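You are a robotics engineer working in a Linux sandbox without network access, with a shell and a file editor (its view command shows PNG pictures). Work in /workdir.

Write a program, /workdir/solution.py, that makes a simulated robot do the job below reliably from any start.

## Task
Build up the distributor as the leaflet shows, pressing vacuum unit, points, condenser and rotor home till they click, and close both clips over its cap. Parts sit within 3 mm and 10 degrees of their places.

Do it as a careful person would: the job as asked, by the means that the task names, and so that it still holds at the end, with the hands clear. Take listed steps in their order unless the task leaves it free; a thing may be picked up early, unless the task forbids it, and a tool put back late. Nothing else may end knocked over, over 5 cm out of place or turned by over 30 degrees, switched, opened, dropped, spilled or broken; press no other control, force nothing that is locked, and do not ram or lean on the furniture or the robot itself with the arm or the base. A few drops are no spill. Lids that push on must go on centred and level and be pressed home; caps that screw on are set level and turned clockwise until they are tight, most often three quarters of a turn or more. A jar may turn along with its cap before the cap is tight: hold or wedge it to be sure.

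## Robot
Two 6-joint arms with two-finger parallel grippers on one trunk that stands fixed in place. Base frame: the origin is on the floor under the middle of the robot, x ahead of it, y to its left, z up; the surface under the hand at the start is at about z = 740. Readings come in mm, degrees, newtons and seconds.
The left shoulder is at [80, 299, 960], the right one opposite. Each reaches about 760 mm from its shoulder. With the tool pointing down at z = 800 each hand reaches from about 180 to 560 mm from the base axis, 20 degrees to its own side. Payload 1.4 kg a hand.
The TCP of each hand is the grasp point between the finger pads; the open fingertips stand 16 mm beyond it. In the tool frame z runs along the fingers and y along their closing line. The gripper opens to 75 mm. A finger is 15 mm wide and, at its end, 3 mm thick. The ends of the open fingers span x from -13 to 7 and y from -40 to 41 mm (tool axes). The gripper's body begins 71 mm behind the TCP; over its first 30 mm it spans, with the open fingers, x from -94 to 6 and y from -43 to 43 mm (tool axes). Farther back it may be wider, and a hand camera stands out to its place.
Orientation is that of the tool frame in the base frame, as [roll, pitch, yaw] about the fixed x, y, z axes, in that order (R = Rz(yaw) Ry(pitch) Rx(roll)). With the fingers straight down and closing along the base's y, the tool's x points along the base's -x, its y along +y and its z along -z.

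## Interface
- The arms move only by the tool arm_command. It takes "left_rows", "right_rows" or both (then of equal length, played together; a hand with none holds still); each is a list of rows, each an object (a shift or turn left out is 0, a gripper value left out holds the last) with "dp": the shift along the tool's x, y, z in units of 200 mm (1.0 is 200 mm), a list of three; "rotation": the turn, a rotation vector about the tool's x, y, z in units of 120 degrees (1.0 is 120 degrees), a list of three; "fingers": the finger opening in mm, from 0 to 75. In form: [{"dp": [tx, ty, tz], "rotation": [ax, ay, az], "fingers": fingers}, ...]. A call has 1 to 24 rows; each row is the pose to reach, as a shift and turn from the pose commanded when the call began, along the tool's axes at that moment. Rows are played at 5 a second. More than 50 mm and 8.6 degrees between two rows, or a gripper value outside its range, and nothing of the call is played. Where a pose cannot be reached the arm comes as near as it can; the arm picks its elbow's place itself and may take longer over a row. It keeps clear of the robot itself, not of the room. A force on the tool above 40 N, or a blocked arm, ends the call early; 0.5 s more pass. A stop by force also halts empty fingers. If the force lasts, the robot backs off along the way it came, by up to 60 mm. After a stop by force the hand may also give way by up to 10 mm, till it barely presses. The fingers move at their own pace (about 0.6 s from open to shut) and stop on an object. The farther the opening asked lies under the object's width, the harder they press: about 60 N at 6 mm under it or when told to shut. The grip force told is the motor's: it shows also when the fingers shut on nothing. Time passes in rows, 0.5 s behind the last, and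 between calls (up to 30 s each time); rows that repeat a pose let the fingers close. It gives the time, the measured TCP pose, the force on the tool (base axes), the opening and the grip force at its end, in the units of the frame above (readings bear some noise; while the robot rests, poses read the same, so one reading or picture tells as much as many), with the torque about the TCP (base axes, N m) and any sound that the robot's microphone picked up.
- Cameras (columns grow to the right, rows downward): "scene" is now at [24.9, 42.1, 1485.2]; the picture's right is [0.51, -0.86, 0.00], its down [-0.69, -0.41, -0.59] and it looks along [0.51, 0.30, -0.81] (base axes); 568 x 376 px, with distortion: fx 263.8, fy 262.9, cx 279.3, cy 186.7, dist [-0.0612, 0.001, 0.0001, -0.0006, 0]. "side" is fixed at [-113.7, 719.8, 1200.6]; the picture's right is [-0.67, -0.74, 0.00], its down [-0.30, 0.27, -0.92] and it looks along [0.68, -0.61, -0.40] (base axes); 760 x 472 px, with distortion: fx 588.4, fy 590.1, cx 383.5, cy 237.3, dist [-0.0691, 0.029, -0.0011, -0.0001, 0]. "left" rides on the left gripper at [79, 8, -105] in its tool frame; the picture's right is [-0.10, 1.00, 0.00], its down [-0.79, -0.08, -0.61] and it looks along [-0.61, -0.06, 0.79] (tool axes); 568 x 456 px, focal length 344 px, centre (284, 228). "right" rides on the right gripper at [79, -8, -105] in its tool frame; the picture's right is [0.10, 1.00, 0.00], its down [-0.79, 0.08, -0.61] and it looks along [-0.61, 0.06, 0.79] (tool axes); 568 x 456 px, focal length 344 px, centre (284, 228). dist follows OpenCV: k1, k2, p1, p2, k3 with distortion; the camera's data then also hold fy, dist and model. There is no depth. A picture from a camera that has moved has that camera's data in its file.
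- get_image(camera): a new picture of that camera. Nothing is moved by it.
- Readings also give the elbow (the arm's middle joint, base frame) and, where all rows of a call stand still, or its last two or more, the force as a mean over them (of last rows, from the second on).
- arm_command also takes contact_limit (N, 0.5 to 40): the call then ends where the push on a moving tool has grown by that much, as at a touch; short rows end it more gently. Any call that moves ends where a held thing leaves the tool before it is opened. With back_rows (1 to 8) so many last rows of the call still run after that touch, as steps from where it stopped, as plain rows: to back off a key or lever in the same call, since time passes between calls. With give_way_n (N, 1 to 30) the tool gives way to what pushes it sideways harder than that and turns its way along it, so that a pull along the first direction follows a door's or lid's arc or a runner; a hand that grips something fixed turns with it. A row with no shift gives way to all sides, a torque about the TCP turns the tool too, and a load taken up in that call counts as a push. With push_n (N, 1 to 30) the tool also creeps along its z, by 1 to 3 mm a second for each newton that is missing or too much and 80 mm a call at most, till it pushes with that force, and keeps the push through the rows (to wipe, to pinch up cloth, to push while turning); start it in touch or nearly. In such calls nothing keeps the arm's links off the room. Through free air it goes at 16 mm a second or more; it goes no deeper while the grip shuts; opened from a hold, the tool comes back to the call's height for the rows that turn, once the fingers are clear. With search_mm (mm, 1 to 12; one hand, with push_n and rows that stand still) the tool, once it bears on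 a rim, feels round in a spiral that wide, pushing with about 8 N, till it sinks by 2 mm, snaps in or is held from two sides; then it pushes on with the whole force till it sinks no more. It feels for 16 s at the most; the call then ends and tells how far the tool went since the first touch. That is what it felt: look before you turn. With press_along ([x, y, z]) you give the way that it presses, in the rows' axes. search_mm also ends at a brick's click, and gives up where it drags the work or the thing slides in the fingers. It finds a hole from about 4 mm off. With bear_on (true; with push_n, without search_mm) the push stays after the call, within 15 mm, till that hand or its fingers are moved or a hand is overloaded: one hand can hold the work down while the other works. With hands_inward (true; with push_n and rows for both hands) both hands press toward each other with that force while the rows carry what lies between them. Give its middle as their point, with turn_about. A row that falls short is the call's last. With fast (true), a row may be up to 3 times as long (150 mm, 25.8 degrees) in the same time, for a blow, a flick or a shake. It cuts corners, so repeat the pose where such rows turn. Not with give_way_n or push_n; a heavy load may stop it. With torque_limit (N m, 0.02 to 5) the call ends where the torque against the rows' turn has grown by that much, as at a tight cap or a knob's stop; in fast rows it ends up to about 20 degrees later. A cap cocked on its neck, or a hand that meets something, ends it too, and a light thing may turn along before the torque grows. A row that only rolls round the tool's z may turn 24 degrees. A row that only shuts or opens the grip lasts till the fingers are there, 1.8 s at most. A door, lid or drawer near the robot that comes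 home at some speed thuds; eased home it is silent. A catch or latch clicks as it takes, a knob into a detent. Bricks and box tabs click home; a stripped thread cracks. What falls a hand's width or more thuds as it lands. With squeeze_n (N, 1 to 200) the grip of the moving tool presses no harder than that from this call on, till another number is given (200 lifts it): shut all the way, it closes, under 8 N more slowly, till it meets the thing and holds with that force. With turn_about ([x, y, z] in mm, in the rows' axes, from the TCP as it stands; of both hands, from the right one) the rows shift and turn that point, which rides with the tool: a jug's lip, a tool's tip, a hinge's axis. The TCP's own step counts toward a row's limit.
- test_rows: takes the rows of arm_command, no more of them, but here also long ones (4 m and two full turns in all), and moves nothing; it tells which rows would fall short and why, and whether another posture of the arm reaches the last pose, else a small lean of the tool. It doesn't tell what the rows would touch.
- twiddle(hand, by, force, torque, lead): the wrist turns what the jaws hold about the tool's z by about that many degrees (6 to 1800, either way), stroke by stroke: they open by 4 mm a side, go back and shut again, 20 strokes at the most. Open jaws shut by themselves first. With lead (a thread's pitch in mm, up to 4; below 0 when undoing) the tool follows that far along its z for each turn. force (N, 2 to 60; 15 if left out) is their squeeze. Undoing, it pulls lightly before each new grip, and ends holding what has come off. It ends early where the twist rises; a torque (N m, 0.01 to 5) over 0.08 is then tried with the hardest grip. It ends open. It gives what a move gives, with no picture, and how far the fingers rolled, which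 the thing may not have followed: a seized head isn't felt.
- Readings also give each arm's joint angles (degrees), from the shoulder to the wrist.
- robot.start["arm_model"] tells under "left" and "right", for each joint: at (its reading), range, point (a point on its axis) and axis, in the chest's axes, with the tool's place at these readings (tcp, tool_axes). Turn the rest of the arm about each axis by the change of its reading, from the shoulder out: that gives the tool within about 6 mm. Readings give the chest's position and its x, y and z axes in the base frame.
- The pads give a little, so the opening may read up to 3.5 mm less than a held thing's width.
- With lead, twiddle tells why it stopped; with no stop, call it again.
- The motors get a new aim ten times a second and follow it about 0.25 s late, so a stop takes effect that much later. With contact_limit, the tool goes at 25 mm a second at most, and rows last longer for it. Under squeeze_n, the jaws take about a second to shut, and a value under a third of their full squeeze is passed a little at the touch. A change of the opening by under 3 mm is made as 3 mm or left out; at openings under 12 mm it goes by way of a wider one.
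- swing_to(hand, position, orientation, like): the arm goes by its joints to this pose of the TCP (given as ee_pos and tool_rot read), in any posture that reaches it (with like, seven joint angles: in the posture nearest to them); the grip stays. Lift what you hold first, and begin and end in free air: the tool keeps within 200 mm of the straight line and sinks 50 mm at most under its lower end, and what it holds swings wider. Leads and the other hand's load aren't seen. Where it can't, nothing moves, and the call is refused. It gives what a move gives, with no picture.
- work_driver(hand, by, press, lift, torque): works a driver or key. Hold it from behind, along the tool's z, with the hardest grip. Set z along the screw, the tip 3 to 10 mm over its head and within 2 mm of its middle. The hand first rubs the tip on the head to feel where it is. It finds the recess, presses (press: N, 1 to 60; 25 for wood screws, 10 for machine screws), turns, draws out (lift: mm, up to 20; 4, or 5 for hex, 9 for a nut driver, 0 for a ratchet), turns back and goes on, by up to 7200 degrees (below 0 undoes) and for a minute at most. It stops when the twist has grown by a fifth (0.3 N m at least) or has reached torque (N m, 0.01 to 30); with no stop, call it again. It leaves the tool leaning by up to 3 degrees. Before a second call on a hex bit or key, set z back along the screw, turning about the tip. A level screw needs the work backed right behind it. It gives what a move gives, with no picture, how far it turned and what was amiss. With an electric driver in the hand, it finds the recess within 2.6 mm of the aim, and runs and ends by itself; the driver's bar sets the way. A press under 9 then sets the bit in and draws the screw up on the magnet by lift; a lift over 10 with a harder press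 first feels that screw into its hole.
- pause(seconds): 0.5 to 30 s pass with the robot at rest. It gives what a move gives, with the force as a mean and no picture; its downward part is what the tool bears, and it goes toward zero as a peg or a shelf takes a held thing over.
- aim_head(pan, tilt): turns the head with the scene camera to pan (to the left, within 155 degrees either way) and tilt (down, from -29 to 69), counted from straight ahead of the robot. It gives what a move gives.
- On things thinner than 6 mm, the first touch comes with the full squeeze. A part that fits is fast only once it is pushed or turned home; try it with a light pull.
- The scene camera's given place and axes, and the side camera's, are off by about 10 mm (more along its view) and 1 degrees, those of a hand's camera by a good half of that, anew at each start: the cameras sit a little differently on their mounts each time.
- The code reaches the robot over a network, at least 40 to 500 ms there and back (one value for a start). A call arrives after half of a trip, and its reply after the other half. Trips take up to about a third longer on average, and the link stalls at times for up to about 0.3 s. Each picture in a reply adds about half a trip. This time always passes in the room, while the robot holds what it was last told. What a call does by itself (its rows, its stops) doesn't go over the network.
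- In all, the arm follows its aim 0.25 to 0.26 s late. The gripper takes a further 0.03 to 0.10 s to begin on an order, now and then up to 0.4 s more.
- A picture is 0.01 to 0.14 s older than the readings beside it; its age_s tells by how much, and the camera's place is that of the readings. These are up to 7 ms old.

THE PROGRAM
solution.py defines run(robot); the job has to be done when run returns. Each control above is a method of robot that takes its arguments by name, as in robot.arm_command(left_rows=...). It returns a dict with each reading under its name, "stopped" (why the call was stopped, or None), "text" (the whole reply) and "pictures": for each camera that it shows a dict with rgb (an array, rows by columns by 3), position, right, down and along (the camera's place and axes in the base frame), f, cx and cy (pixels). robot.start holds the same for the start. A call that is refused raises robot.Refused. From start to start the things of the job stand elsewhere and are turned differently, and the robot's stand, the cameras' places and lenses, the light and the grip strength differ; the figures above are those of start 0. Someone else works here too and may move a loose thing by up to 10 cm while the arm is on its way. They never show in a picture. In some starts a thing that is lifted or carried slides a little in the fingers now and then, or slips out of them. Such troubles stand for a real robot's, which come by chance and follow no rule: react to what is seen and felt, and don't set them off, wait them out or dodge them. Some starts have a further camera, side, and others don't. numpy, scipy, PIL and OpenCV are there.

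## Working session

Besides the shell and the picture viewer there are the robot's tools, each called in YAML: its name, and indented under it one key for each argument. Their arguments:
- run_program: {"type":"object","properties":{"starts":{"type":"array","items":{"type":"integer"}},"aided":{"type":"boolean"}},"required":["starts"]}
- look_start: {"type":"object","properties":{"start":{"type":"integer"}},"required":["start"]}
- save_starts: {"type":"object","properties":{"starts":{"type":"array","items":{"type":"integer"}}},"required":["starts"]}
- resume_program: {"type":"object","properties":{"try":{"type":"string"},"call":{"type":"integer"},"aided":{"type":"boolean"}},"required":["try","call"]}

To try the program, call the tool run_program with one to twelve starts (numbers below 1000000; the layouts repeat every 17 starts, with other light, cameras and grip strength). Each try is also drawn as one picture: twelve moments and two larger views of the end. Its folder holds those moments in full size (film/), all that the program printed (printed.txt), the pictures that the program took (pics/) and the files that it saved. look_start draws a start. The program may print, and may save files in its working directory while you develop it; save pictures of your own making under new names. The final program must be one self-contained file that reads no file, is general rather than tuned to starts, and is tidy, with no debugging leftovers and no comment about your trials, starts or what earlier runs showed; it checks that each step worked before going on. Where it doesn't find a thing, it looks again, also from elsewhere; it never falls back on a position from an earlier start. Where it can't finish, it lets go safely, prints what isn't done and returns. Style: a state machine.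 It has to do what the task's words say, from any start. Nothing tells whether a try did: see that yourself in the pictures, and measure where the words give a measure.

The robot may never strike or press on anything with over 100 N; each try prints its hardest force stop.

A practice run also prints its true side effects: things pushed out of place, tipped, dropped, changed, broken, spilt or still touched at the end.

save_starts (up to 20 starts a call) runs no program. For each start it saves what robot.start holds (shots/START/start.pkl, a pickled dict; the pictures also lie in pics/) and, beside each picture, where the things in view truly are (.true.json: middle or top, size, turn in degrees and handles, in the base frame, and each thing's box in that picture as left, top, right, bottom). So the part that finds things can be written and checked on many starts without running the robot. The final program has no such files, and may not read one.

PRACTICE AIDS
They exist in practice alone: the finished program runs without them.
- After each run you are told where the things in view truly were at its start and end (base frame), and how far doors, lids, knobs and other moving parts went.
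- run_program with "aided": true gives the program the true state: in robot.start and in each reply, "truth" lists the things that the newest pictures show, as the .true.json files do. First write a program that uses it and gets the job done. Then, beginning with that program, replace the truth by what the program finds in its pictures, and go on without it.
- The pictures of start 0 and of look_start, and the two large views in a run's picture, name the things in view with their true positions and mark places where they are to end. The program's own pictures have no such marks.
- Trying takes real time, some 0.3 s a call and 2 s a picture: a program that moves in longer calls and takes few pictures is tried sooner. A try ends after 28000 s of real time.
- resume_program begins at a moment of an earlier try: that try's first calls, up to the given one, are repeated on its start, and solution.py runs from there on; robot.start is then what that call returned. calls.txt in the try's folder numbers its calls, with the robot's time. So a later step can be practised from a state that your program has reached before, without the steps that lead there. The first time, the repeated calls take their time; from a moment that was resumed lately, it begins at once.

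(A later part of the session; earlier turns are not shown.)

```bash
cd /workdir; cat src/e_world.py
```

```text
# ----------------------------------------------------------------------------------------------
# The map: where things are and how the arms err, adjusted to everything seen so far
# ----------------------------------------------------------------------------------------------

VIEW_NOISE = np.array([0.35, 0.35, 0.35, 0.1, 0.1, 0.1])
FIT_NOISE = np.array([0.1, 0.1, 0.1, 0.15, 0.15, 0.15])
MOUNT_SPREAD = np.array([5, 5, 5, 0.6, 0.6, 0.6])
SLIP_SPREAD = np.array([4, 0.7, 4, 4, 12, 6])
SNUG_SPREAD = np.array([0.4, 0.4, 0.2, 0.25, 0.25, 2.5])
ASKEW_SPREAD = np.array([2, 2, 3, 3, 3, 6])
CLIP_SPREAD = np.array([0.4, 0.4, 0.4, 2, 0.5, 0.5])
LEDGES = (8, 80, 108)
GRID_PACE = 3.0
GRID = np.stack(np.meshgrid(np.arange(150, 850, GRID_PACE), np.arange(-720, 720, GRID_PACE), [TABLE]), axis=-1)[:, :, 0]


def doubt_about(frame, point, spread):
    """The covariance of a frame's step from spreads along and about the base's axes at a point."""
    turn = adjoint(inv(frame) @ pose(at=point)) * spread
    return turn @ turn.T


def off_bench(kind, frame):
    return carry(frame - kind.lying_near(frame), kind.mesh.middle)[2] > 4


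def resting_doubt(kind, frame, place, turn):
    """The covariance of a thing that lies somewhere near a frame, on the bench or on other things."""
    height, tilt = (6, 10) if off_bench(kind, frame) else (0.2, 0.15) if kind.axis is None else (2, 5)
    doubt = doubt_about(frame, carry(frame, kind.mesh.middle), [place, place, height, tilt, tilt, turn])
    doubt[5, 5] += {SHAFT: 15, WEIGHT: 4, ROTOR: 4}.get(kind, 0) ** 2
    return doubt


def best_of(fits):
    return max((fit for fit in fits if fit and fit.convincing), key=lambda fit: fit.score, default=None)


class Thing:
    """A thing at one place. Once it is moved, a new one stands for it."""

    def __init__(self, kind, frame, doubt=None):
        self.kind, self.frame = kind, frame
        self.anchor(np.eye(6) if doubt is None else doubt)

    def anchor(self, doubt):
        self.prior, self.doubt = self.frame, doubt

    @property
    def middle(self):
        return carry(self.frame, self.kind.mesh.middle)

    @property
    def aloft(self):
        return off_bench(self.kind, self.frame)


def near_place(kind, place, spread):
    return Thing(kind, place, doubt_about(place, place[:3, 3], spread))


class View:
    """A picture by an arm's camera, and the things that were measured in it."""

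    def __init__(self, arm, picture):
        self.arm, self.picture, self.sightings, self.noise = arm, picture, [], np.zeros(6)
        joints = arm.joints
        taken = nominal_joints(arm.side, picture.frame @ inv(nominal_mount(arm.side)))
        agree = taken is not None and np.abs(taken - joints).max() <= 0.5
        self.joints = (joints + taken + arm.slack) / 2 if agree else joints
        self.hand, self.cover = hand_mesh(arm.opening), None

    @property
    def camera(self):
        return self.arm.tool_at(self.joints) @ self.arm.mount @ step_pose(self.noise)

    def shows(self, points):
        """The pixels of points, and whether they are uncovered and near enough to be made out."""
        seen = carry(inv(self.camera), points)
        pixels = self.picture.project(seen)
        near = (seen[..., 2] > 50) & (np.linalg.norm(seen, axis=-1) < 560)
        return pixels, near & self.picture.holds(pixels) & (sample(self.cover, pixels) == 0)


class World:
    def __init__(self, arms):
        self.arms, self.things, self.marks, self.views = arms, [], [], []
        self.mounts = {arm: [] for arm in arms}
        self.covariance = np.diag(np.tile(ERRORS_SPREAD, 2) ** 2)

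    def find(self, kind):
        return [thing for thing in self.things if thing.kind is kind]

    def columns(self, item):
        if item in self.arms:
            return 21 * self.arms.index(item) + np.arange(21)
        return 42 + 6 * self.marks.index(item) + np.arange(6)

    def adjust(self, rounds=1):
        """Improves the arms' errors and the places of the things by least squares."""
        for _ in range(rounds):
            size = 42 + 6 * len(self.marks)
            normal, pull, solved = np.zeros((size, size)), np.zeros(size), []
            for arm in self.arms:
                columns = self.columns(arm)
                normal[columns, columns] = 1 / ERRORS_SPREAD ** 2
                pull[columns] = (ERRORS_MEAN - arm.errors) / ERRORS_SPREAD ** 2
            for mark in self.marks:
                columns, trust = self.columns(mark), np.linalg.inv(mark.doubt)
                normal[np.ix_(columns, columns)] = trust
                pull[columns] = -trust @ step_between(mark.prior, mark.frame)
            for view in self.views:
                columns, slopes, miss, noise = self.equations(view)
                trust = np.linalg.inv(np.eye(len(miss)) + noise @ noise.T)
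                if view is not self.views[-1]:
                    trust /= 1 + miss @ trust @ miss / (6 * len(miss))
                normal[np.ix_(columns, columns)] += slopes.T @ trust @ slopes
                pull[columns] += slopes.T @ trust @ miss
                solved = columns, slopes, miss, noise.T @ trust
            self.covariance = np.linalg.inv(normal)
            step = self.covariance @ pull
            for arm in self.arms:
                arm.errors = arm.errors + step[self.columns(arm)]
            for mark in self.marks:
                mark.frame = mark.frame @ step_pose(step[self.columns(mark)])
            columns, slopes, miss, gain = solved
            self.views[-1].noise = VIEW_NOISE * (gain @ (miss - slopes @ step[columns]))

    def equations(self, view):
        camera, by_errors = view.arm.camera_slopes(view.joints)
        count = len(view.sightings)
        columns, slopes = [self.columns(view.arm)], np.zeros((6 * count, 21 + 6 * count))
        miss, noise = np.zeros(6 * count), np.zeros((6 * count, 6))
        for index, (mark, seen, beyond, weight) in enumerate(view.sightings):
            rows, expected = slice(6 * index, 6 * index + 6), inv(camera) @ mark.frame
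            by_camera = -weight @ adjoint(inv(expected))
            slopes[rows, :21], slopes[rows, 21 + 6 * index:27 + 6 * index] = by_camera @ by_errors, weight
            miss[rows], noise[rows] = weight @ (step_between(expected, seen) + beyond), by_camera * VIEW_NOISE
            columns.append(self.columns(mark))
        return np.concatenate(columns), slopes, miss, noise

    def record(self, view, thing, fit):
        """Adds what a fit tells to the map."""
        if thing not in self.marks:
            self.marks.append(thing)
        if view not in self.views:
            self.views.append(view)
        grip = np.linalg.inv(np.linalg.inv(fit.grip + 1e-6 * np.eye(6)) + np.diag(FIT_NOISE ** 2))
        if thing.kind is VACUUM:
            grip[3], grip[:, 3] = 0, 0
        values, vectors = np.linalg.eigh(grip)
        view.sightings.append((thing, fit.frame, fit.held_back(), (vectors * np.sqrt(np.maximum(values, 0))).T))
        self.adjust(3 if len(self.views) < 14 else 1)
        if view is self.views[-1]:
            view.arm.tweak = view.arm.mount @ step_pose(view.noise) @ inv(view.arm.mount)

    def slopes_to(self, arm, joints, thing):
        """How the pose that a camera sees of a thing changes with each unknown of the map."""
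        camera, by_errors = arm.camera_slopes(joints)
        slopes = np.zeros((6, len(self.covariance)))
        slopes[:, self.columns(arm)] = -adjoint(inv(thing.frame) @ camera) @ by_errors
        if thing in self.marks:
            slopes[:, self.columns(thing)] = np.eye(6)
        return slopes

    def doubt(self, view, thing):
        """The covariance of a thing's pose as the view's camera has it."""
        slopes = self.slopes_to(view.arm, view.joints, thing)
        noise = adjoint(inv(thing.frame) @ view.camera) * VIEW_NOISE
        return slopes @ self.covariance @ slopes.T + noise @ noise.T + (0 if thing in self.marks else thing.doubt)

    def screens(self, view, kind, frame, leave_out=None):
        """The hand and the things that may cover a thing in the view or stand behind it."""
        back = inv(view.camera)
        line = carry(back @ frame, kind.mesh.middle)
        bodies = [(view.hand, inv(view.arm.mount))]
        if view.arm.load not in (None, leave_out):
            bodies.append((view.arm.load.kind.mesh, inv(view.arm.mount) @ view.arm.load.frame))
        for other in self.things:
            middle = carry(back, other.middle)
            apart = angle_between(line, middle) * DEG
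            if other is not leave_out and apart < 1.1 * (kind.mesh.radius / norm(line)
                                                         + other.kind.mesh.radius / norm(middle)):
                bodies.append((other.kind.mesh, back @ other.frame))
        return bodies

    def fit(self, view, thing):
        """A fit of the thing that starts where the view ought to show it, or None if it cannot."""
        frame = inv(view.camera) @ thing.frame
        middle = carry(frame, thing.kind.mesh.middle)
        margin = 0.6 * thing.kind.mesh.radius * view.picture.focal / max(middle[2], 1)
        if middle[2] < 50 or not view.picture.holds(view.picture.project(middle), -margin):
            return None
        return Fit(view.picture, thing.kind.mesh, frame, 2 * self.doubt(view, thing),
                   self.screens(view, thing.kind, thing.frame, thing))

    def measure(self, view, thing):
        """The fit of a thing that a view shows about where it ought to be, or None."""
        fit = self.fit(view, thing)
        return fit if fit and fit.slide().shown >= 0.12 and fit.settle().plausible else None

    def track(self, view, thing):
        """Measures a known thing in a view and tells whether it was seen there."""
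        fit = self.measure(view, thing)
        if fit:
            self.record(view, thing, fit)
        return fit is not None

    def hides(self, view, thing):
        """Whether the view ought to show next to nothing of a thing."""
        fit = self.fit(view, thing)
        return fit is None or Painting(view.picture, fit.mesh, fit.frame, fit.others).shown < 0.25

    def track_seated(self, view, old, place):
        """Replaces a thing by what a view shows of it, if anything: snug in its place or clearly askew."""
        self.things.remove(old)
        things = [near_place(old.kind, place, spread) for spread in (SNUG_SPREAD, ASKEW_SPREAD)]
        snug, askew = (self.measure(view, thing) for thing in things)
        thing, fit = (things[1], askew) if askew and (not snug or askew.beats(snug)) else (things[0], snug)
        self.things.append(thing if fit else old)
        if fit:
            self.record(view, thing, fit)
        return self.things[-1]

    def track_load(self, view, *guesses):
        """Measures how the load sits in the fingers, or has slipped there, and tells whether it was seen."""
        arm, load, mesh = view.arm, view.arm.load, view.arm.load.kind.mesh
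        back, others = inv(arm.mount), self.screens(view, load.kind, arm.tool @ load.frame, load)
        fit = Fit(view.picture, mesh, back @ load.prior, load.doubt, others)
        fit.frame = back @ load.frame
        wide, down = doubt_about(load.frame, np.zeros(3), SLIP_SPREAD), unit(-arm.tool[2, :3] * [1, 0, 1])
        if fit.settle().score < 0.75:
            guesses += tuple(shift(*(way * down)) @ load.frame for way in (7, 14, 21) if way < mesh.radius / 2)
        slipped = max((Fit(view.picture, mesh, back @ frame, wide, others).slide().settle()
                       for frame in (load.frame, *guesses)), key=lambda other: (other.beats(fit), other.score))
        if slipped.beats(fit) and norm(step_between(fit.frame, slipped.frame)[3:]) * DEG * mesh.radius < 2.5:
            # A turn that hardly moves the part's rim is not to be trusted, so the part is taken to have slid.
            wide = load.doubt + doubt_about(load.frame, np.zeros(3), SLIP_SPREAD * [1, 1, 1, 0, 0, 0])
            slid = shift(*carry(slipped.frame - fit.frame, mesh.middle)) @ fit.frame
            slipped = Fit(view.picture, mesh, fit.frame, wide, others)
            slipped.frame = slid
            slipped.settle()
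        fit = slipped if slipped.beats(fit) else fit
        if fit.plausible:
            load.frame = arm.mount @ fit.frame
            if fit is slipped:
                load.anchor(load.doubt + wide / 4)
        return fit.plausible

    def find_again(self, view, old):
        """Replaces a thing by what a view shows of it at its place or nearby, if anything."""
        if old.aloft and self.track(view, old):
            return old
        kind = old.kind
        self.things.remove(old)
        same = not old.aloft and self.fit(view, Thing(kind, old.frame, resting_doubt(kind, old.frame, 3, 5)))
        same = same and same.slide().settle()
        fits = [self.identify(view, kind, old.middle, kind.rests)]
        if not best_of([same] + fits):
            self.cover(view)
            near = np.linalg.norm(GRID - old.middle, axis=2) < 140
            fits += [self.identify(view, kind, point, kind.rests) for point in self.spots(view, kind, near)]
        best = best_of(fits + (self.perched(view, kind) if old.aloft else []))
        if same and same.plausible and (best is None or same.score > best.score - 0.04):
            best = same
        return best and self.add(view, kind, best)

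    def orient(self, view, cap):
        """Replaces the cap by one that is turned as its lugs show, or returns None if they are not clear."""
        frame, supports = inv(view.camera) @ cap.frame, []
        others = [(BARE_CAP, frame)] + self.screens(view, CAP, cap.frame, cap)
        for turn in (0, 60, 120):
            outline = Outline(view.picture, LUGS, frame @ pose(rz(turn)), others, 1.5)
            if len(outline.pixels) < 8:
                return None
            _, trust = match_edges(*edge_peaks(view.picture, outline, 3), np.zeros(len(outline.pixels)), 1)
            supports.append(trust @ outline.length / (outline.length.sum() + 10))
        if max(supports) < max(0.3, np.median(supports) + 0.17):
            return None
        frame = cap.frame @ pose(rz(60 * np.argmax(supports)))
        self.things.remove(cap)
        self.things.append(Thing(CAP, frame, resting_doubt(CAP, frame, 2, 2)))
        return self.things[-1]

    def measure_mount(self, view):
        """Learns how the camera sits on the hand from where it shows the fingers."""
        arm, found = view.arm, self.mounts[view.arm]
        nominal = nominal_mount(arm.side)
        turn = adjoint(nominal) * MOUNT_SPREAD
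        fit = FingerFit(view.picture, view.hand, inv(nominal), turn @ turn.T).slide().settle()
        if fit.support > 0.4:
            found.append(step_between(nominal, inv(fit.frame)))
            arm.mount = nominal @ step_pose(np.median(found, axis=0))

    def cover(self, view):
        """Marks what the hand and the known things take up in a view."""
        back, picture = inv(view.camera), view.picture
        cover = np.zeros(picture.size[::-1], np.uint8)
        for mesh, frame in [(view.hand, inv(view.arm.mount))] + [(t.kind.mesh, back @ t.frame) for t in self.things]:
            corners = carry(frame, mesh.points)[mesh.faces]
            for triangle in np.rint(picture.project(corners[corners[:, :, 2].min(axis=1) > 5])).astype(np.int32):
                cv2.fillConvexPoly(cover, triangle, 1)
        view.cover = cv2.dilate(cover, np.ones((5, 5), np.uint8))

    def place_leaflet(self, views):
        """Finds the leaflet behind the housing by its rim: the bench's wood shows outside it, and none inside."""
        self.things = [thing for thing in self.things if thing.kind is not LEAFLET]
        rim = [((0, y, 0), (0, 0, 1)) for y in np.linspace(-200, 200, 15)]
        rim += [((0, 210 * side, z), (0, -side, 0)) for z in np.linspace(10, 70, 4) for side in (-1, 1)]
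        pairs = np.array([np.add(point, np.multiply(inward, step))
                          for point, inward in rim for step in (-6, 6, -18, 18)]) @ ry(27).T
        housing = self.find(HOUSING)[0].frame
        shifts = np.array([(x, y, 0) for x in range(110, 250, 4) for y in range(-120, 121, 6)]) @ housing[:3, :3].T
        frames = [housing @ pose(rz(turn)) for turn in np.arange(-12, 12.1, 2)]
        scores = np.zeros((len(frames), len(shifts)))
        for view in views:
            self.cover(view)
            for score, frame in zip(scores, frames):
                pixels, free = view.shows(carry(frame, pairs) + shifts[:, None])
                wood = view.picture.evidence(pixels, BENCH)
                score += np.sum((wood[:, ::2] - wood[:, 1::2]) * (free[:, ::2] & free[:, 1::2]), axis=1)
        turn, place = np.unravel_index(scores.argmax(), scores.shape)
        self.things.append(Thing(LEAFLET, shift(*shifts[place]) @ frames[turn]))

    @staticmethod
    def peaks(points, hints, kind):
        """The points of the grid round which the hints at a kind of thing are densest, best first."""
        size = kind.mesh.radius / GRID_PACE
        hints = cv2.GaussianBlur(np.maximum(hints, 0).astype(np.float32), (0, 0), 0.45 * size)
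        peaks = (hints == cv2.dilate(hints, np.ones((2 * int(size) + 1,) * 2, np.uint8))) & (hints > 0.12)
        return points[peaks][np.argsort(-hints[peaks])][:4]

    def spots(self, view, kind, region):
        """The points in a region of the bare bench where the colours hint at a kind of thing."""
        points = GRID + carry(kind.rests[0], kind.mesh.middle)
        pixels, free = view.shows(points)
        return self.peaks(points, view.picture.evidence(pixels, kind.key) * (free & region), kind)

    def perched(self, view, kind):
        """The fits of a thing that has fallen onto the housing, where the colours suit it better than what is known."""
        def doubted(pixels):
            return -picture.evidence(pixels, np.maximum(scenery.material[scenery.hit(pixels)[0]], BENCH))

        def sound(fit):
            painting = Painting(picture, fit.mesh, fit.frame, fit.others)
            gains = picture.evidence(painting.pixels, painting.materials) + doubted(painting.pixels)
            return (gains @ painting.own > 0.08 * painting.own.sum()
                    and points_gap(self.things, carry(view.camera @ fit.frame, kind.cloud), 9) < 5)

        housing, picture, fits = self.find(HOUSING)[0], view.picture, []
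        scenery = Scenery(picture, self.screens(view, HOUSING, housing.frame))
        near, hints = np.linalg.norm(GRID - housing.frame[:3, 3], axis=2) < 100, np.zeros(GRID.shape[:2])
        for level in LEDGES:
            points = GRID + carry(kind.rests[0], kind.mesh.middle) + level * UP
            pixels = picture.project(carry(inv(view.camera), points[near]))
            own = picture.evidence(pixels[:, None], np.unique(kind.mesh.material)).max(axis=1)
            hints[near] = own + np.minimum(doubted(pixels), 0)
            fits += [self.identify(view, kind, spot, kind.rests, level) for spot in self.peaks(points, hints, kind)]
        return [fit for fit in fits if fit and sound(fit)]

    def identify(self, view, kind, spot, rests, level=0):
        """The best fit of a kind of thing that lies at a spot in one of these ways, or None."""
        tries, eye = [], view.camera[:3, 3]
        if any(np.all(np.abs(carry(inv(housing.frame), spot)[:2]) < (48, 62)) for housing in self.find(HOUSING)):
            level = max(level, LEDGES[0])
        for rest in rests:
            height = carry(rest, kind.mesh.middle)[2] + TABLE + level
            x, y, _ = spot + (eye - spot) * (height - spot[2]) / (eye[2] - spot[2])
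            for turn in range(0, kind.period if rest[2, 2] > 0.99 else 360, 120 if kind in (PLATE, CAP) else 22):
                frame = pose(rz(turn), (x, y, TABLE + level)) @ rest
                fit = self.fit(view, Thing(kind, frame, resting_doubt(kind, frame, 0.15 * kind.mesh.radius + 3, 10)))
                if fit and fit.slide().colour > 0.2 and fit.shown > 0.3:
                    tries.append(fit)
        if not tries:
            return None
        tries = [fit.settle((3, 2, 1.3)) for fit in sorted(tries, key=lambda fit: -fit.colour)[:4]]
        fit = max(tries, key=lambda fit: fit.score).settle((1.1, 0.8)).best_turn(kind.alike)
        backward = kind is HOUSING and (view.camera @ fit.frame)[:2, 0] @ spot[:2] < 0
        return fit.turned(180) if backward else fit

    def add(self, view, kind, fit):
        """Puts a thing that was found into the map."""
        frame = view.camera @ fit.frame
        frame = frame if off_bench(kind, frame) else kind.lying_near(frame)
        self.things.append(Thing(kind, frame, resting_doubt(kind, frame, 30, 20)))
        self.record(view, self.things[-1], fit)
        return self.things[-1]
```

```bash
cd /workdir; cat src/g_crew.py; cat src/z_dev.py
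```

```text
# ----------------------------------------------------------------------------------------------
# Moving about and looking
# ----------------------------------------------------------------------------------------------

LOOSE = [CAP, PLATE, SHAFT, VACUUM, ROTOR, BLOCK, POINTS, WEIGHT, WEIGHT, CONDENSER]


def clip_frame(housing, side, angle):
    return housing @ pose(rz(90 - 90 * side)) @ pose(rx(-angle), CLIP_PIVOT)


class Crew:
    """The two arms, of which one works while the other is parked, and what they know of the bench."""

    def __init__(self, robot):
        self.link = Link(robot)
        self.arms = [Arm(self.link, name) for name in ("left", "right")]
        self.world = World(self.arms)
        self.floor, self.working, self.visited, self.clips = 130, None, [], {}

    @property
    def housing(self):
        return self.world.find(HOUSING)[0]

    @staticmethod
    def parking(arm):
        return nominal_joints(arm.side, pose(DOWN, (200, 420 * arm.side, 980)))

    def park(self):
        if self.working:
            self.travel(self.working, self.parking(self.working))
            # A stop of either arm moves the aims of both, so that of a parked arm cannot be trusted.
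            self.working.aim_known, self.working = False, None

    def travel(self, arm, goal, opening=None):
        """Takes an arm to joint angles on a route clear of everything known."""
        if self.working is not arm:
            self.park()
        self.working = arm
        paths = (route(self.world.things, arm, goal, self.floor, care) for care in (1, 0.6, 0.3, 0.1))
        path = goal is not None and next(filter(None, paths), None)
        if not path:
            raise Setback(f"the {arm.name} arm finds no route")
        arm.tweak = np.eye(4)
        if not arm.aim_known:
            arm.go(path[:1])
            with contextlib.suppress(Setback):
                arm.swing(path[0])
        arm.go(path)
        if opening is not None and abs(arm.opening - opening) > 2:
            arm.set_fingers(opening)

    @staticmethod
    def rise(arm, height):
        joints = raised(arm, arm.tool, height)
        if joints is not None:
            arm.go([joints])

    def look(self, arm):
        for old in self.world.views if not self.floor else []:
            old.picture = old.cover = None
        view = View(arm, self.link.picture(arm.name))
        if arm.load is None and len(self.world.mounts[arm]) < 5:
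            self.world.measure_mount(view)
        return view

    def look_at(self, point, distance, arms=None, worth=None):
        """Looks at a point from a good place that has not been used for it before."""
        options = []
        for arm in arms or self.arms:
            for cost, joints in viewpoints(self.world.things, arm, point, distance, self.floor):
                repeats = sum(other is arm and np.abs(joints - seen).max() < 12 for other, seen in self.visited[-12:])
                cost += 2 * repeats + 0.5 * (arm is not self.working) + norm(point - arm.foot) / 200
                options.append((cost - (worth(arm, joints) if worth else 0), arm, joints))
        for _, arm, joints in sorted(options, key=lambda option: option[0])[:6]:
            if arm is not self.working or route(self.world.things, arm, joints, self.floor):
                self.visited.append((arm, joints))
                self.travel(arm, joints)
                return self.look(arm)
        return None

    def sweep(self, interest, limit):
        """Yields views of the bench that go where the interest is greatest and use it up."""
        interest = interest.astype(np.float32)
        for _ in range(limit):
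            smooth = cv2.GaussianBlur(interest, (0, 0), 40 / GRID_PACE)
            point = GRID[np.unravel_index(smooth.argmax(), smooth.shape)]
            interest *= 1 - 0.6 * (np.linalg.norm(GRID - point, axis=2) < 70)
            view = self.look_at(point, 350) or self.look_at(point, 430)
            if view:
                yield view
                interest *= 1 - 0.8 * self.shown(view)

    def shown(self, view):
        """The part of the grid that a view shows well."""
        self.world.cover(view)
        return cv2.erode(view.shows(GRID)[1].astype(np.uint8), np.ones((13, 13), np.uint8))

    def bench(self, depth=250):
        """The part of the grid that belongs to the job: round the housing and not under the leaflet."""
        x, y, _ = np.moveaxis(carry(inv(self.housing.frame), GRID), -1, 0)
        behind, beside, _ = np.moveaxis(carry(inv(self.world.find(LEAFLET)[0].frame), GRID), -1, 0)
        return (np.abs(x) < depth) & (np.abs(y) < 470) & ((behind < 0) | (np.abs(beside) > 210))

    def spot(self, view, kinds, region, anyhow=False):
        """Adds the things of these kinds that a view shows in a region to the map."""
        for kind in kinds:
            self.world.cover(view)
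            rests = kind.rests if anyhow or kind is SHAFT else kind.rests[:2 if kind is POINTS else 1]
            points = self.world.spots(view, kind, region)
            fit = best_of(self.world.identify(view, kind, point, rests) for point in points)
            if fit:
                self.world.add(view, kind, fit)

    def missing(self, kinds):
        return [kind for index, kind in enumerate(kinds) if kinds[:index].count(kind) >= len(self.world.find(kind))]

    def find_housing(self):
        ahead = (GRID[..., 0] > 320) & (np.linalg.norm(GRID[..., :2], axis=2) < 680)
        for view in self.sweep(ahead * np.exp(-(GRID[..., 1] / 400) ** 2) * (GRID[..., 0] < 560), 16):
            self.spot(view, [HOUSING], ahead)
            if self.world.find(HOUSING):
                return view
        raise Setback("the housing was not found")

    def calibrate(self, arm):
        """Looks at the housing from the places that tell most about an arm's errors."""
        def worth(_, joints):
            slopes = self.world.slopes_to(arm, joints, self.housing) / VIEW_NOISE[:, None]
            return 0.5 * np.linalg.slogdet(np.eye(6) + slopes @ self.world.covariance @ slopes.T)[1]

        views = []
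        for _ in range(7):
            view = (self.look_at(self.housing.middle, 250, [arm], worth)
                    or self.look_at(self.housing.middle, 400, [arm], worth))
            fit = view and self.world.fit(view, self.housing)
            fit = fit and fit.slide().settle().best_turn(HOUSING.alike)
            if fit and fit.plausible:
                self.world.record(view, self.housing, fit)
                views.append(view)
            if view is None or len(views) == 4:
                break
        return views

    def survey(self):
        """Finds the housing, learns the arms' errors by it, and finds the leaflet and the parts."""
        self.world, self.working = World(self.arms), None
        for arm in sorted(self.arms, key=lambda arm: -arm.side * arm.tool[1, 3]):
            arm.swing(self.parking(arm))
            arm.aim_known = False
        views = [self.find_housing()]
        self.world.things.append(Thing(LEAFLET, self.housing.frame @ shift(110, 0, 0)))
        for arm in sorted(self.arms, key=lambda arm: arm is not self.working):
            views += self.calibrate(arm)
        self.housing.anchor(np.eye(6) * 0.02 ** 2)
        self.clips = {side: Thing(CLIP, clip_frame(self.housing.frame, side, CLIP_OPEN), np.diag(CLIP_SPREAD ** 2))
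                      for side in (1, -1)}
        self.world.things += self.clips.values()
        self.world.place_leaflet(views)
        interest = self.bench().astype(float)
        for view in views:
            self.spot(view, self.missing(LOOSE), self.bench())
            interest *= 1 - 0.8 * self.shown(view)
        for count, view in enumerate(self.sweep(interest, 20)):
            views.append(view)
            self.study(view, self.missing(LOOSE), self.bench(), anyhow=count > 9)
            if not self.missing(LOOSE):
                break
        self.world.place_leaflet(views)
        for view in views:
            self.spot(view, self.missing(LOOSE), self.bench())
        self.floor = 0

    def study(self, view, kinds, region, anyhow):
        """Measures the large things that a view shows and looks for those that are missing."""
        for kind in (HOUSING, CAP, PLATE):
            for thing in self.world.find(kind):
                self.world.track(view, thing)
        self.spot(view, kinds, region, anyhow)

    def clip_angle(self, view, side):
        """The angle at which a view shows a clip, or None where it is not made out."""
        clip, fits = self.clips[side], {}
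        for angle in range(CLIP_OPEN, -1, -15):
            clip.frame = clip_frame(self.housing.frame, side, angle)
            fits[angle] = self.world.measure(view, clip)
        angle = max(filter(fits.get, fits), key=lambda angle: fits[angle].score, default=None)
        clip.frame = clip_frame(self.housing.frame, side, angle or 0)
        return angle


# ---------------------------------------------------------------- development only
import pickle, sys, os, time, collections
np.set_printoptions(precision=2, suppress=True, linewidth=200)
LOG = open('log.txt', 'w', buffering=1)
DEV = dict(calls=0, pics=0, truth={}, t=0.0)
def note(*a): print(f"[{DEV['calls']} t{DEV['t']:.0f} p{DEV['pics']}]", *[np.round(x, 2) if isinstance(x, (float, np.ndarray)) else x for x in a], file=LOG)
class Tap:
    def __init__(s, robot): s.r = robot; s.start = robot.start; s.Refused = robot.Refused; s.f = open('tape.pkl', 'wb'); pickle.dump(('start', {}, dict(robot.start)), s.f)
    def __getattr__(s, name):
        def f(**k):
            r = getattr(s.r, name)(**k); DEV['calls'] += 1; DEV['t'] = r.get('t', DEV['t']); DEV['pics'] += name == 'get_image'
            pickle.dump((name, k, {a: b for a, b in r.items() if a != 'pictures' or name == 'get_image'}), s.f); s.f.flush()
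            if 'truth' in r: DEV['truth'] = r['truth']
            if name == 'get_image': DEV['rgb'] = r['pictures'][k['camera']]['rgb']
            if name != 'get_image':
                extra = [l for l in r['text'].split('\n') if not l.startswith(('left', 'right', 't:', 'chest', 'head'))]
                if r['stopped'] or r.get('heard') or 'out of reach' in r['text']: note('TEXT', r['stopped'], r.get('heard'), [l for l in extra if 'reach' in l], [l for l in r['text'].split('\n') if 'out of reach' in l])
            return r
        return f
_pinit = Picture.__init__
def pinit(s, d): _pinit(s, d); s.raw = d['rgb']; s.no = DEV['pics']; s.call = DEV['calls']
Picture.__init__ = pinit
os.makedirs('fits', exist_ok=True); FITS = open('fits.pkl', 'wb')
def shot(fit, label, size=220):
    pic = fit.picture; u = pic.project(carry(fit.frame, fit.mesh.points)); c = (u.min(0) + u.max(0)) / 2; h = (u.max(0) - u.min(0)).max() / 2 * 1.3 + 8; z = size / (2 * h)
    M = np.array([[-z, 0, size / 2 + z * c[0]], [0, -z, size / 2 + z * c[1]]]); im = cv2.warpAffine(np.ascontiguousarray(pic.raw[:, :, ::-1]), M, (size, size), flags=cv2.INTER_CUBIC)
    for p in fit.outline().pixels[::1 if z > 1.5 else 2]: cv2.circle(im, tuple(np.round((M @ [*p, 1]) * 8).astype(int)), 3, (0, 0, 255), -1, cv2.LINE_AA, 3)
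    for k, t in enumerate((f'p{pic.no} {label}', f'{fit.support:.2f} {fit.colour:.2f} {fit.shown:.2f}')):
        cv2.putText(im, t, (2, 12 + 13 * k), 0, .42, (0, 0, 0), 3); cv2.putText(im, t, (2, 12 + 13 * k), 0, .42, (0, 255, 255), 1)
    nm = lambda m: next((k.name for k in KINDS.values() if k.mesh is m), None) or float(m.points[1, 1] * 2 - 4)
    pickle.dump(dict(pic=pic.no, call=pic.call, kind=nm(fit.mesh), frame=fit.frame, others=[(nm(m), f) for m, f in fit.others], label=label, support=fit.support, colour=fit.colour, shown=fit.shown), FITS); FITS.flush()
    DEV['n'] = DEV.get('n', 0) + 1; cv2.imwrite(f"fits/{DEV['n']:03d}_p{pic.no:03d}_{label.replace(' ', '_')}.png", im)
_record = World.record
def record(s, view, thing, fit):
    before = step_between(inv(view.camera) @ thing.frame, fit.frame); _record(s, view, thing, fit); shot(fit, thing.kind.name[:6])
    note('  saw', view.arm.name[0], thing.kind.name, f'{fit.support:.2f} {fit.colour:.2f} {fit.shown:.2f}', 'at', thing.middle, 'miss', before, 'noise', view.noise, view.arm.slack[0])
World.record = record

def noted(s, view, fit):
    shot(fit, 'held'); L = view.arm.load; F = view.arm.mount @ fit.frame
    note('  held', L.kind.name, f'{fit.support:.2f} {fit.colour:.2f} {fit.shown:.2f}', 'vs prior', step_between(np.eye(4), F @ inv(L.prior)), 'open', view.arm.opening)
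Arm.force = property(lambda s: np.array(s.link.readings.get(f"{s.name}_mean force", s.reading("wrist_force"))))
_pl = Fit.plausible.fget
def pl(s): DEV['fit'] = s; return _pl(s)
Fit.plausible = property(pl)
_tl = World.track_load
def track_load(s, view, *g):
    ok = _tl(s, view, *g); noted(s, view, DEV['fit']); return ok
World.track_load = track_load
def truth_of(kind):
    KN = {WEIGHT: 'advance weight', PLATE: 'breaker plate', POINTS: 'breaker points', CONDENSER: 'condenser', CAP: 'distributor cap', SHAFT: 'distributor shaft', ROTOR: 'rotor', VACUUM: 'vacuum unit', CLIP: 'spring clip'}
    T = DEV['truth']; T = T.get('things', []) if isinstance(T, dict) else T
    return [(t['centre'], t.get('yaw'), t.get('tilt')) for t in T if KN[kind] in t['name']]
def miss_of(s): a = s.move.arm; return s.base_frame(s.seat)[:3, :3].T @ (a.tool @ a.load.frame - s.goal)[:3, 3]
_sight = Job.sight
def sight(s):
    _sight(s); a = s.move.arm
    note('  SIGHT miss', miss_of(s), 'rot', step_between(s.goal, a.tool @ a.load.frame)[3:].round(1), 'F', a.force, 'truth', truth_of(s.seat.kind))
Job.sight = sight
_bear = Arm.bear
def bear(s, stages, point):
    try: _bear(s, stages, point)
    finally: note('  push', round(norm(stages[0][1])), 'miss', (s.tool - s.tool_at(stages[0][0]) @ s.tweak)[:3, 3].round(1), 'F', s.force, 'clicks', s.link.clicks)
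Arm.bear = bear
_wiggle = Job.wiggle
def wiggle(s, *a):
    b = miss_of(s); _wiggle(s, *a); note('  wiggle', b.round(1), '->', miss_of(s).round(1), 'F', s.move.arm.force)
Job.wiggle = wiggle
_glide = Arm.glide
def glide(s, goal, *a, **k):
    _glide(s, goal, *a, **k); note('    glide', (s.tool - goal)[:3, 3].round(1), 'lag', (s.aim - s.joints - s.burden()).round(1))
Arm.glide = glide
KINDS = {k.name: k for k in globals().values() if isinstance(k, Kind)}
def freeze(o, memo):
    import copy
    if id(o) in memo: return memo[id(o)]
    if isinstance(o, Kind): return ('@kind', o.name)
    if isinstance(o, (Tap, Picture, Mesh)): return None
    if isinstance(o, np.ndarray): return None if o.dtype == np.uint8 and o.size > 50000 else o
    if isinstance(o, collections.Counter): return ('@counter', dict(o))
    if isinstance(o, list): r = memo[id(o)] = []; r += [freeze(x, memo) for x in o]; return r
    if isinstance(o, tuple): return tuple(freeze(x, memo) for x in o)
    if isinstance(o, dict): return ('@dict', [(freeze(k, memo), freeze(v, memo)) for k, v in o.items()])
    if globals().get(type(o).__name__) is type(o):
        r = memo[id(o)] = {'@class': type(o).__name__}; r.update({k: freeze(v, memo) for k, v in vars(o).items() if k not in ('readings', 'robot')}); return r
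    return o
def thaw(o, memo):
    if id(o) in memo: return memo[id(o)]
    if isinstance(o, list): r = memo[id(o)] = []; r += [thaw(x, memo) for x in o]; return r
    if isinstance(o, tuple):
        if len(o) == 2 and isinstance(o[0], str) and o[0].startswith('@'):
            return KINDS[o[1]] if o[0] == '@kind' else collections.Counter(o[1]) if o[0] == '@counter' else {thaw(k, memo): thaw(v, memo) for k, v in o[1]}
        return tuple(thaw(x, memo) for x in o)
    if isinstance(o, dict):
        r = memo[id(o)] = object.__new__(globals()[o['@class']]); vars(r).update({k: thaw(v, memo) for k, v in o.items() if k != '@class'}); return r
    return o
os.makedirs('ck', exist_ok=True)
def checkpoint(job, state):
    rd = {k: v for k, v in job.link.readings.items() if k != 'pictures'}
    pickle.dump((freeze(job, {}), state.__name__, {k: DEV[k] for k in ('calls', 'pics')}, rd), open(f"ck/{DEV['calls']}.pkl", 'wb'))
def restore(robot, run, call):
    import glob
    frozen, name, dev, rd = pickle.load(open((glob.glob(f'/workdir/runs/{run}/ck/{call}.pkl') or glob.glob(f'/workdir/runs/{run}*/ck/{call}.pkl'))[0], 'rb')); DEV.update(dev)
    job = thaw(frozen, {}); job.link.robot = robot; job.link.readings = rd; vars(job).setdefault('presses', list(PRESSES))
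    for k, v in vars(Job(type('R', (), dict(start=rd)))).items(): vars(job).setdefault(k, v)
    for a in job.arms:
        for k, v in vars(Arm(job.link, a.name)).items(): vars(a).setdefault(k, v)
    if not job.clips:
        job.clips = dict(zip((1, -1), job.world.find(CLIP)))
        for c in job.clips.values(): c.doubt = np.diag(CLIP_SPREAD ** 2)
    if job.move: vars(job.move).setdefault('part', job.part); vars(job.move.grasp).setdefault('shifted', False); vars(job.move).setdefault('shoved', False)
    return job, getattr(job, {'approach': 'choose', 'close_clips': 'choose', 'finish': 'choose'}.get(name, name))
def describe(job, state):
    m = job.move; txt = ''
    if state.__name__ in ('approach', 'line_up', 'set_down') and m:
        tl = lambda F: round(angle_between((F @ m.grasp.tool)[:3, 2], -UP) * -np.sign((F @ m.grasp.tool)[2, 0]))
        txt = f"{job.part.kind.name} {m.arm.name} tilt {tl(job.part.frame)}/{tl(m.goal)} w{m.grasp.width} cost {m.cost:.1f} final {m.final} firm {m.grasp.firm} shoved {m.shoved} from {job.part.middle} to {m.goal[:3, 3]}"
    note('STATE', state.__name__, txt)

def gallery(job, n=5):
    """extra close views of the assembly"""
    used = []
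    def worth(arm, joints):
        cam = arm.tool_at(joints) @ arm.mount; d = unit(cam[:3, 3] - point)
        return min([angle_between(d, u) for u in used] + [50]) / 8
    for k in range(n):
        point = carry(job.housing.frame, (-25 if job.step == 1 else 0, 0, 65 if job.step < 3 else 90))
        v = job.look_at(point, 175 if k % 2 == 0 else 210, None, worth) or job.look_at(point, 240, None, worth)
        if v:
            used.append(unit(v.camera[:3, 3] - point))
            for t in [job.housing] + job.seated: job.world.track(v, t)

_track = World.track
def track(s, view, thing):
    ok = _track(s, view, thing)
    if not ok:
        fit = s.fit(view, thing)
        if fit and fit.slide().shown >= 0.12: fit.settle(); note('  NOT SEEN', thing.kind.name, f'{fit.support:.2f} {fit.colour:.2f} {fit.shown:.2f}'); shot(fit, 'not')
    return ok
World.track = track

_ca = Crew.clip_angle
def clip_angle(s, view, side):
    a = _ca(s, view, side); note('  CLIP', side, a); return a
Crew.clip_angle = clip_angle
```

```bash
cd /workdir; sed -n 1,330p src/h_job.py
```

```text
# ----------------------------------------------------------------------------------------------
# The job as a state machine: each state does one step, checks it and returns the next state
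# ----------------------------------------------------------------------------------------------

PATIENCE = 32
PRESSES = [(8, 0, 0), (14, 0, 0), (19, 0, 0), (24, 0, 0), (24, 0, 3), (24, 0, -3), (29, 0, 0), (29, 2, 0), (29, -2, 0),
           (34, 0, 0), (34, 0, 4), (34, 0, -4)]
GRIP_SPREAD = np.array([0.9, 0.7, 0.9, 1.0, 0.7, 1.5])
FINGER_FACES = np.array([[1, 0, 0], [0, cos(12), sin(12)], [0, -cos(12), sin(12)], [-cos(42), 0, sin(42)]])
CLIP_ARC = [(62, 100), (42, 108)] + [(35 + angle / 18, angle) for angle in range(98, 0, -8)]
ASIDES = [0.8 * math.sqrt(max(k - 1, 0)) * np.array([cos(137 * k), sin(137 * k)]) for k in range(14)]


class Job(Crew):
    def __init__(self, robot):
        super().__init__(robot)
        self.step, self.seated, self.open_clips = 0, [], [1, -1]
        self.part = self.move = self.way_out = self.last_place = self.oriented = None
        self.tries, self.clicks, self.presses, self.shunned, self.unhemmed = 0, 0, [], [], []

    # ---- what is where

    @property
    def seat(self):
        return SEATS[self.step]

    @property
    def loose(self):
        return [thing for thing in self.world.things if thing.kind in GRASPS and thing not in self.seated]

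    def others(self, *parts):
        return [thing for thing in self.world.things if thing not in parts]

    def base_frame(self, seat):
        """Where a seat's base is, or will be."""
        placed = [thing.frame for thing in [self.housing] + self.seated if thing.kind is seat.base]
        return placed[0] if placed else self.housing.frame @ [s for s in SEATS if s.kind is seat.base][-1].frames[0]

    def track_assembly(self, view):
        for thing in [self.housing] + [thing for thing in self.seated if thing.kind in (PLATE, SHAFT)]:
            self.world.track(view, thing)

    def free_spots(self, part):
        """Some places on the bare bench where a part could be laid down."""
        radius = part.kind.mesh.radius
        places = carry(self.housing.frame, [(x, y, 0) for x in range(-170, 60, 25) for y in range(-380, 381, 25)
                                            if math.hypot(x, y) > 140 + radius])
        places = np.array([place for place in places if place[0] > 270
                           and points_gap(self.others(part), place[None] + 15 * UP, 200) > radius + 35])
        handy = [(360, 0), (400, 150), (400, -150), (400, 300), (400, -300), part.middle[:2]]
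        return np.unique([places[np.linalg.norm(places[:, :2] - near, axis=1).argmin()] for near in handy], axis=0)

    # ---- planning

    def planner(self, part, others):
        seat = next(seat for seat in SEATS[self.step:] if seat.kind is part.kind)
        shunned = [(arm, tool) for kind, arm, tool in self.shunned if kind is part.kind]
        least_room = np.interp(self.tries, (4, 10, 16), (2, 0.2, -0.9))
        return Planner(self.arms, others, part, seat, self.base_frame(seat), shunned, least_room)

    def best_move(self, parts, leave_out=()):
        """The best move that brings one of these parts to its seat or nearer to it."""
        moves = []
        for part in parts:
            planner = self.planner(part, self.others(part, *leave_out))
            moves.append(planner.plan(self.free_spots(part)))
        return min(filter(None, moves), key=lambda move: move.cost + 4 * (not move.final), default=None)

    def rescue(self):
        """The move that takes a later part from where the assembly would come to hem it in."""
        for part in self.loose:
            turn = next(index for index, seat in enumerate(SEATS) if seat.kind is part.kind)
            if turn > self.step and part not in self.unhemmed:
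                ahead = SEATS[self.step:turn]
                then = [thing for thing in self.others(part) if thing.kind not in [seat.kind for seat in ahead]]
                then += [Thing(seat.kind, self.base_frame(seat) @ seat.frames[0]) for seat in ahead]
                later = min(self.planner(part, then).picks().values(), default=math.inf)
                if later < 3.5:
                    self.unhemmed.append(part)
                    continue
                planner = self.planner(part, self.others(part))
                picks = planner.picks()
                if not picks and not self.unblock([part]):
                    return planner.shove()
                if min(picks.values(), default=math.inf) < later - 1.5:
                    return planner.relay(picks, self.free_spots(part))
        return None

    def unblock(self, parts):
        """The move of a loose part that is in the way of these."""
        def nearness(thing):
            return min(norm(thing.middle - other.middle) for other in parts + [self.housing]) - thing.kind.mesh.radius

        near = sorted((thing for thing in self.loose if thing not in parts), key=nearness)
        count = next((count for count in range(1, len(near) + 1) if self.best_move(parts, near[:count])), 0)
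        for blocker in reversed(near[:count]):
            planner = self.planner(blocker, self.others(blocker))
            move = planner.relay(planner.picks(), self.free_spots(blocker))
            if move:
                return move
        return None

    # ---- states: finding and choosing

    def start(self):
        self.survey()
        return self.choose

    def choose(self):
        """Plans the next move."""
        self.tries, self.presses = self.tries + 1, list(PRESSES)
        if self.tries > PATIENCE:
            return self.give_up
        if self.step == len(SEATS):
            return self.close_clip if self.open_clips else self.review
        due = [part for part in self.loose if part.kind is self.seat.kind]
        if not due:
            return self.seek
        if self.seat.kind is CAP and due[0] is not self.oriented:
            return self.orient
        self.move = (self.rescue() or self.best_move(due) or self.unblock(due)
                     or self.planner(due[0], self.others(due[0])).shove())
        if self.move is None:
            self.last_place = due[0].middle
            self.world.things.remove(due[0])
            raise Setback(f"no way was found to seat the {self.seat.kind.name}")
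        self.part = self.move.part
        return self.approach

    def seek(self):
        """Searches the bench for the part that is due, first round where it was last."""
        kind, region = self.seat.kind, self.bench(240 + 12 * self.tries)
        near = 0 if self.last_place is None else np.linalg.norm((GRID - self.last_place)[..., :2], axis=2)
        for view in self.sweep(region * (1 + 30 * np.exp(-(near / 110) ** 2)), 14):
            self.study(view, [kind], region, anyhow=True)
            if any(part.kind is kind for part in self.loose):
                return self.choose
        return self.seek_aloft

    def seek_aloft(self):
        """Searches the housing, and what is built on it, for the part that is due."""
        kind = self.seat.kind
        for distance in (200, 250) * 3:
            view = self.look_at(carry(self.housing.frame, (0, 0, 70)), distance + kind.mesh.radius)
            if view:
                self.world.track(view, self.housing)
                fit = best_of(self.world.perched(view, kind))
                if fit:
                    self.world.add(view, kind, fit)
                    return self.choose
        self.tries += 6
        raise Setback(f"the {kind.name} was not found")

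    def orient(self):
        """Looks at the cap from the side, as only its lugs tell how it is turned."""
        cap = self.world.find(CAP)[0]
        for distance in (260, 300, 260, 340):
            view = self.look_at(cap.middle, distance)
            if view:
                self.last_place, cap = cap.middle, self.world.find_again(view, cap)
                if cap is None:
                    raise Setback("the cap is no longer where it was")
                self.oriented = self.world.orient(view, cap)
                if self.oriented:
                    return self.choose
        self.oriented = cap
        return self.choose

    # ---- states: taking a part

    def grasp_pose(self, height):
        return withdrawn(self.part.frame @ self.move.grasp.tool, height)

    def approach(self):
        """Hovers over the part and makes sure that it still lies as planned."""
        arm, old = self.move.arm, self.part
        self.travel(arm, raised(arm, self.grasp_pose(DRAW_BACK), HOVER - DRAW_BACK), self.move.grasp.opening)
        view, planned = self.look(arm), carry(old.frame, old.kind.mesh.points)
        if norm(old.middle - self.housing.middle) < 170:
            self.track_assembly(view)
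        self.last_place, self.part = old.middle, self.world.find_again(view, old)
        if self.part is None:
            raise Setback(f"the {old.kind.name} is no longer where it was")
        moved = np.linalg.norm(carry(self.part.frame, old.kind.mesh.points) - planned, axis=1).max()
        if moved > 7 or min(joint_room(arm.joints_for(self.grasp_pose(height))) for height in (0, 18)) < 1:
            return self.choose
        return self.shove if self.move.shoved else self.grip

    def shove(self):
        """Shoves a part that the fingers cannot get round to a better place, and looks how far it went."""
        arm, part, goal = self.move.arm, self.part, self.move.goal
        self.way_out = self.grasp_pose(25)
        arm.glide(self.grasp_pose(12), 4)
        arm.settle(self.grasp_pose(0), 1.5)
        arm.glide(goal @ self.move.grasp.tool, 2, free=False)
        self.world.things.remove(part)
        self.leave(goal, resting_doubt(part.kind, goal, 10, 20))
        self.rise(arm, 30)
        if not self.world.find_again(self.look(arm), self.part):
            self.world.things.append(self.part)
        return self.choose

    def grip(self):
        """Goes down round the part, closes the fingers and lifts it, unless it is in its seat already."""
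        arm, part = self.move.arm, self.part
        self.way_out = self.grasp_pose(25)
        arm.glide(self.grasp_pose(18), 4)
        view = self.look(arm)
        if not (self.world.track(view, part) or self.world.hides(view, part)):
            raise Setback(f"the {part.kind.name} is not between the fingers")
        arm.glide(self.grasp_pose(5), 2.5)
        arm.settle(self.grasp_pose(0), 0.9)
        if arm.miss(self.grasp_pose(0)) > 6:
            raise Setback(f"the fingers do not get round the {part.kind.name}")
        lying = inv(arm.tool) @ part.frame
        self.close_on(lying, self.world.doubt(view, part))
        self.world.things.remove(part)
        if not (self.move.final and self.docked):
            sunk = part.kind is SHAFT and part.frame[2, 2] > 0.95
            arm.glide(shift(0, 0, 48 if sunk else 12) @ arm.tool, 2.5, free=False)
            self.rise(arm, 30)
        self.way_out = None
        turned = [arm.load.frame @ pose(rz(turn)) for turn in (-15, 15) if part.kind in TURN_IN_GRIP]
        if not self.world.track_load(self.look(arm), lying, *turned):
            raise Setback(f"the {part.kind.name} is not seen in the fingers")
        return self.convey

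    def close_on(self, lying, doubt):
        """Shuts the fingers on the part, which lies at this frame in the tool's axes and is squared by them."""
        arm, grasp, kind = self.move.arm, self.move.grasp, self.part.kind
        arm.set_fingers(0)
        if not grasp.width - 3.5 < arm.opening < grasp.width + (2.8 if grasp.firm else 4):
            raise Setback(f"the fingers did not close on the {kind.name} as they should")
        middle, across = carry(lying, grasp.middle), lying[:3, :3] @ grasp.square.tool[:3, 1]
        squaring = rotmat(unit(np.cross(across, (0, 1, 0))) * angle_between(across, (0, 1, 0)))
        held = pose(squaring, middle * [1, 0, 1]) @ shift(*-middle) @ lying
        arm.load = Thing(kind, held, doubt + doubt_about(held, middle * [1, 0, 1], GRIP_SPREAD))
        if kind in TURN_IN_GRIP:
            arm.load.doubt += doubt_about(np.eye(4), grasp.middle, [0, 0, 0, 0, 0, 6])

    def sight(self):
        """Measures the load, unless its seat hides too much of it, and what it is to go into."""
        view = self.look(self.move.arm)
        if not (self.world.track_load(view) or self.docked):
            raise Setback(f"the {self.part.kind.name} is not seen in the fingers")
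        self.track_assembly(view)

    def convey(self):
        """Plans again with the grasp as it turned out."""
        arm, planned = self.move.arm, self.move
        slid = norm(carry(arm.load.frame - inv(planned.grasp.tool), planned.grasp.middle))
        grasp = Grasp(inv(arm.load.frame), planned.grasp.middle, planned.grasp.width, planned.grasp.play,
                      firm=planned.grasp.firm and slid < 7)
        if planned.final and self.docked:
            planned.grasp = grasp
            return self.line_up
        planner, held = self.planner(self.part, self.world.things), {(arm, grasp): 0}
        move = planner.seatings(held, least_room=-0.8).get((arm, grasp)) if planned.final else None
        spots, steeper = self.free_spots(self.part), unit(np.cross(self.part.frame[2, :3], grasp.tool[:3, 2]))
        relays = (planner.relay(held, spots, rotmat(steeper * angle)) for angle in (0, 8, 16))
        self.move = move or next(filter(None, relays), Move(0, self.part, arm, grasp, self.part.frame))
        return self.line_up if self.move.final else self.set_down

    def set_down(self):
        """Lays the part on the bench."""
        arm, kind, goal = self.move.arm, self.part.kind, self.move.goal
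        self.travel(arm, raised(arm, goal @ inv(arm.load.frame), 25))
        self.world.track_load(self.look(arm))
        arm.glide(shift(0, 0, 4) @ goal @ inv(arm.load.frame), 3)
        arm.glide(shift(0, 0, -1) @ goal @ inv(arm.load.frame), free=False)
        arm.set_fingers(self.move.grasp.opening)
        self.leave(kind.lying_near(goal), resting_doubt(kind, goal, 6, 10))
        return self.choose

    def leave(self, frame, doubt):
        """Notes where the part was left and draws the fingers back from it."""
        arm = self.move.arm
        self.part, arm.load, self.way_out = Thing(self.part.kind, frame, doubt), None, None
        self.world.things.append(self.part)
        arm.glide(shift(0, 0, 18) @ arm.tool if self.move.final else withdrawn(arm.tool, 22), 3, free=False)

    # ---- states: seating a part

    @property
    def way(self):
        return self.base_frame(self.seat)[:3, :3] @ self.seat.way

    def place_near(self, frame):
        """Of the places that the seat allows, the one nearest to a frame."""
        return min((self.base_frame(self.seat) @ place for place in self.seat.frames),
                   key=lambda place: norm(step_between(place, frame)))

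    @property
    def goal(self):
        return self.place_near(self.move.goal)

    def across(self, amounts):
        """A vector at right angles to the way in."""
        first = unit(np.cross(self.way, (0, 1, 0) if self.seat.way[2] else UP))
        return amounts[0] * first + amounts[1] * np.cross(self.way, first)

    def seat_pose(self, out, aside=(0, 0), twist=0):
        """The tool's pose with the part so far out of its seat, aside, and twisted about the way in."""
        part = self.goal @ pose(rotmat(self.seat.way * twist))
        return shift(*(self.across(aside) - self.way * out)) @ part @ inv(self.move.arm.load.frame)

    def offset(self, aside=(0, 0)):
        """How far the load is out of its seat, and how far off the line that leads there."""
        arm = self.move.arm
        miss = ((arm.tool - self.seat_pose(0, aside)) @ arm.load.frame)[:3, 3]
        return -miss @ self.way, norm(np.cross(miss, self.way))

    @property
    def docked(self):
        """Whether the load is in the mouth of its seat."""
        out, off = self.offset()
        return -4 < out < self.seat.mouth + 2.5 and off < 4

    def line_up(self):
        """Brings the part before the mouth of its seat."""
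        arm, seat, self.clicks = self.move.arm, self.seat, self.link.clicks
        if not self.docked:
            gap = next((gap for gap in (24, 20, 16)
                        if joint_room(arm.joints_for(self.seat_pose(seat.mouth + gap))) > 1), 12)
            self.travel(arm, arm.reach(self.seat_pose(seat.mouth + gap)))
            self.sight()
        self.way_out = self.seat_pose(seat.mouth + 12)
        arm.glide(self.seat_pose(seat.mouth + 8), 3)
        self.sight()
        return self.insert
```

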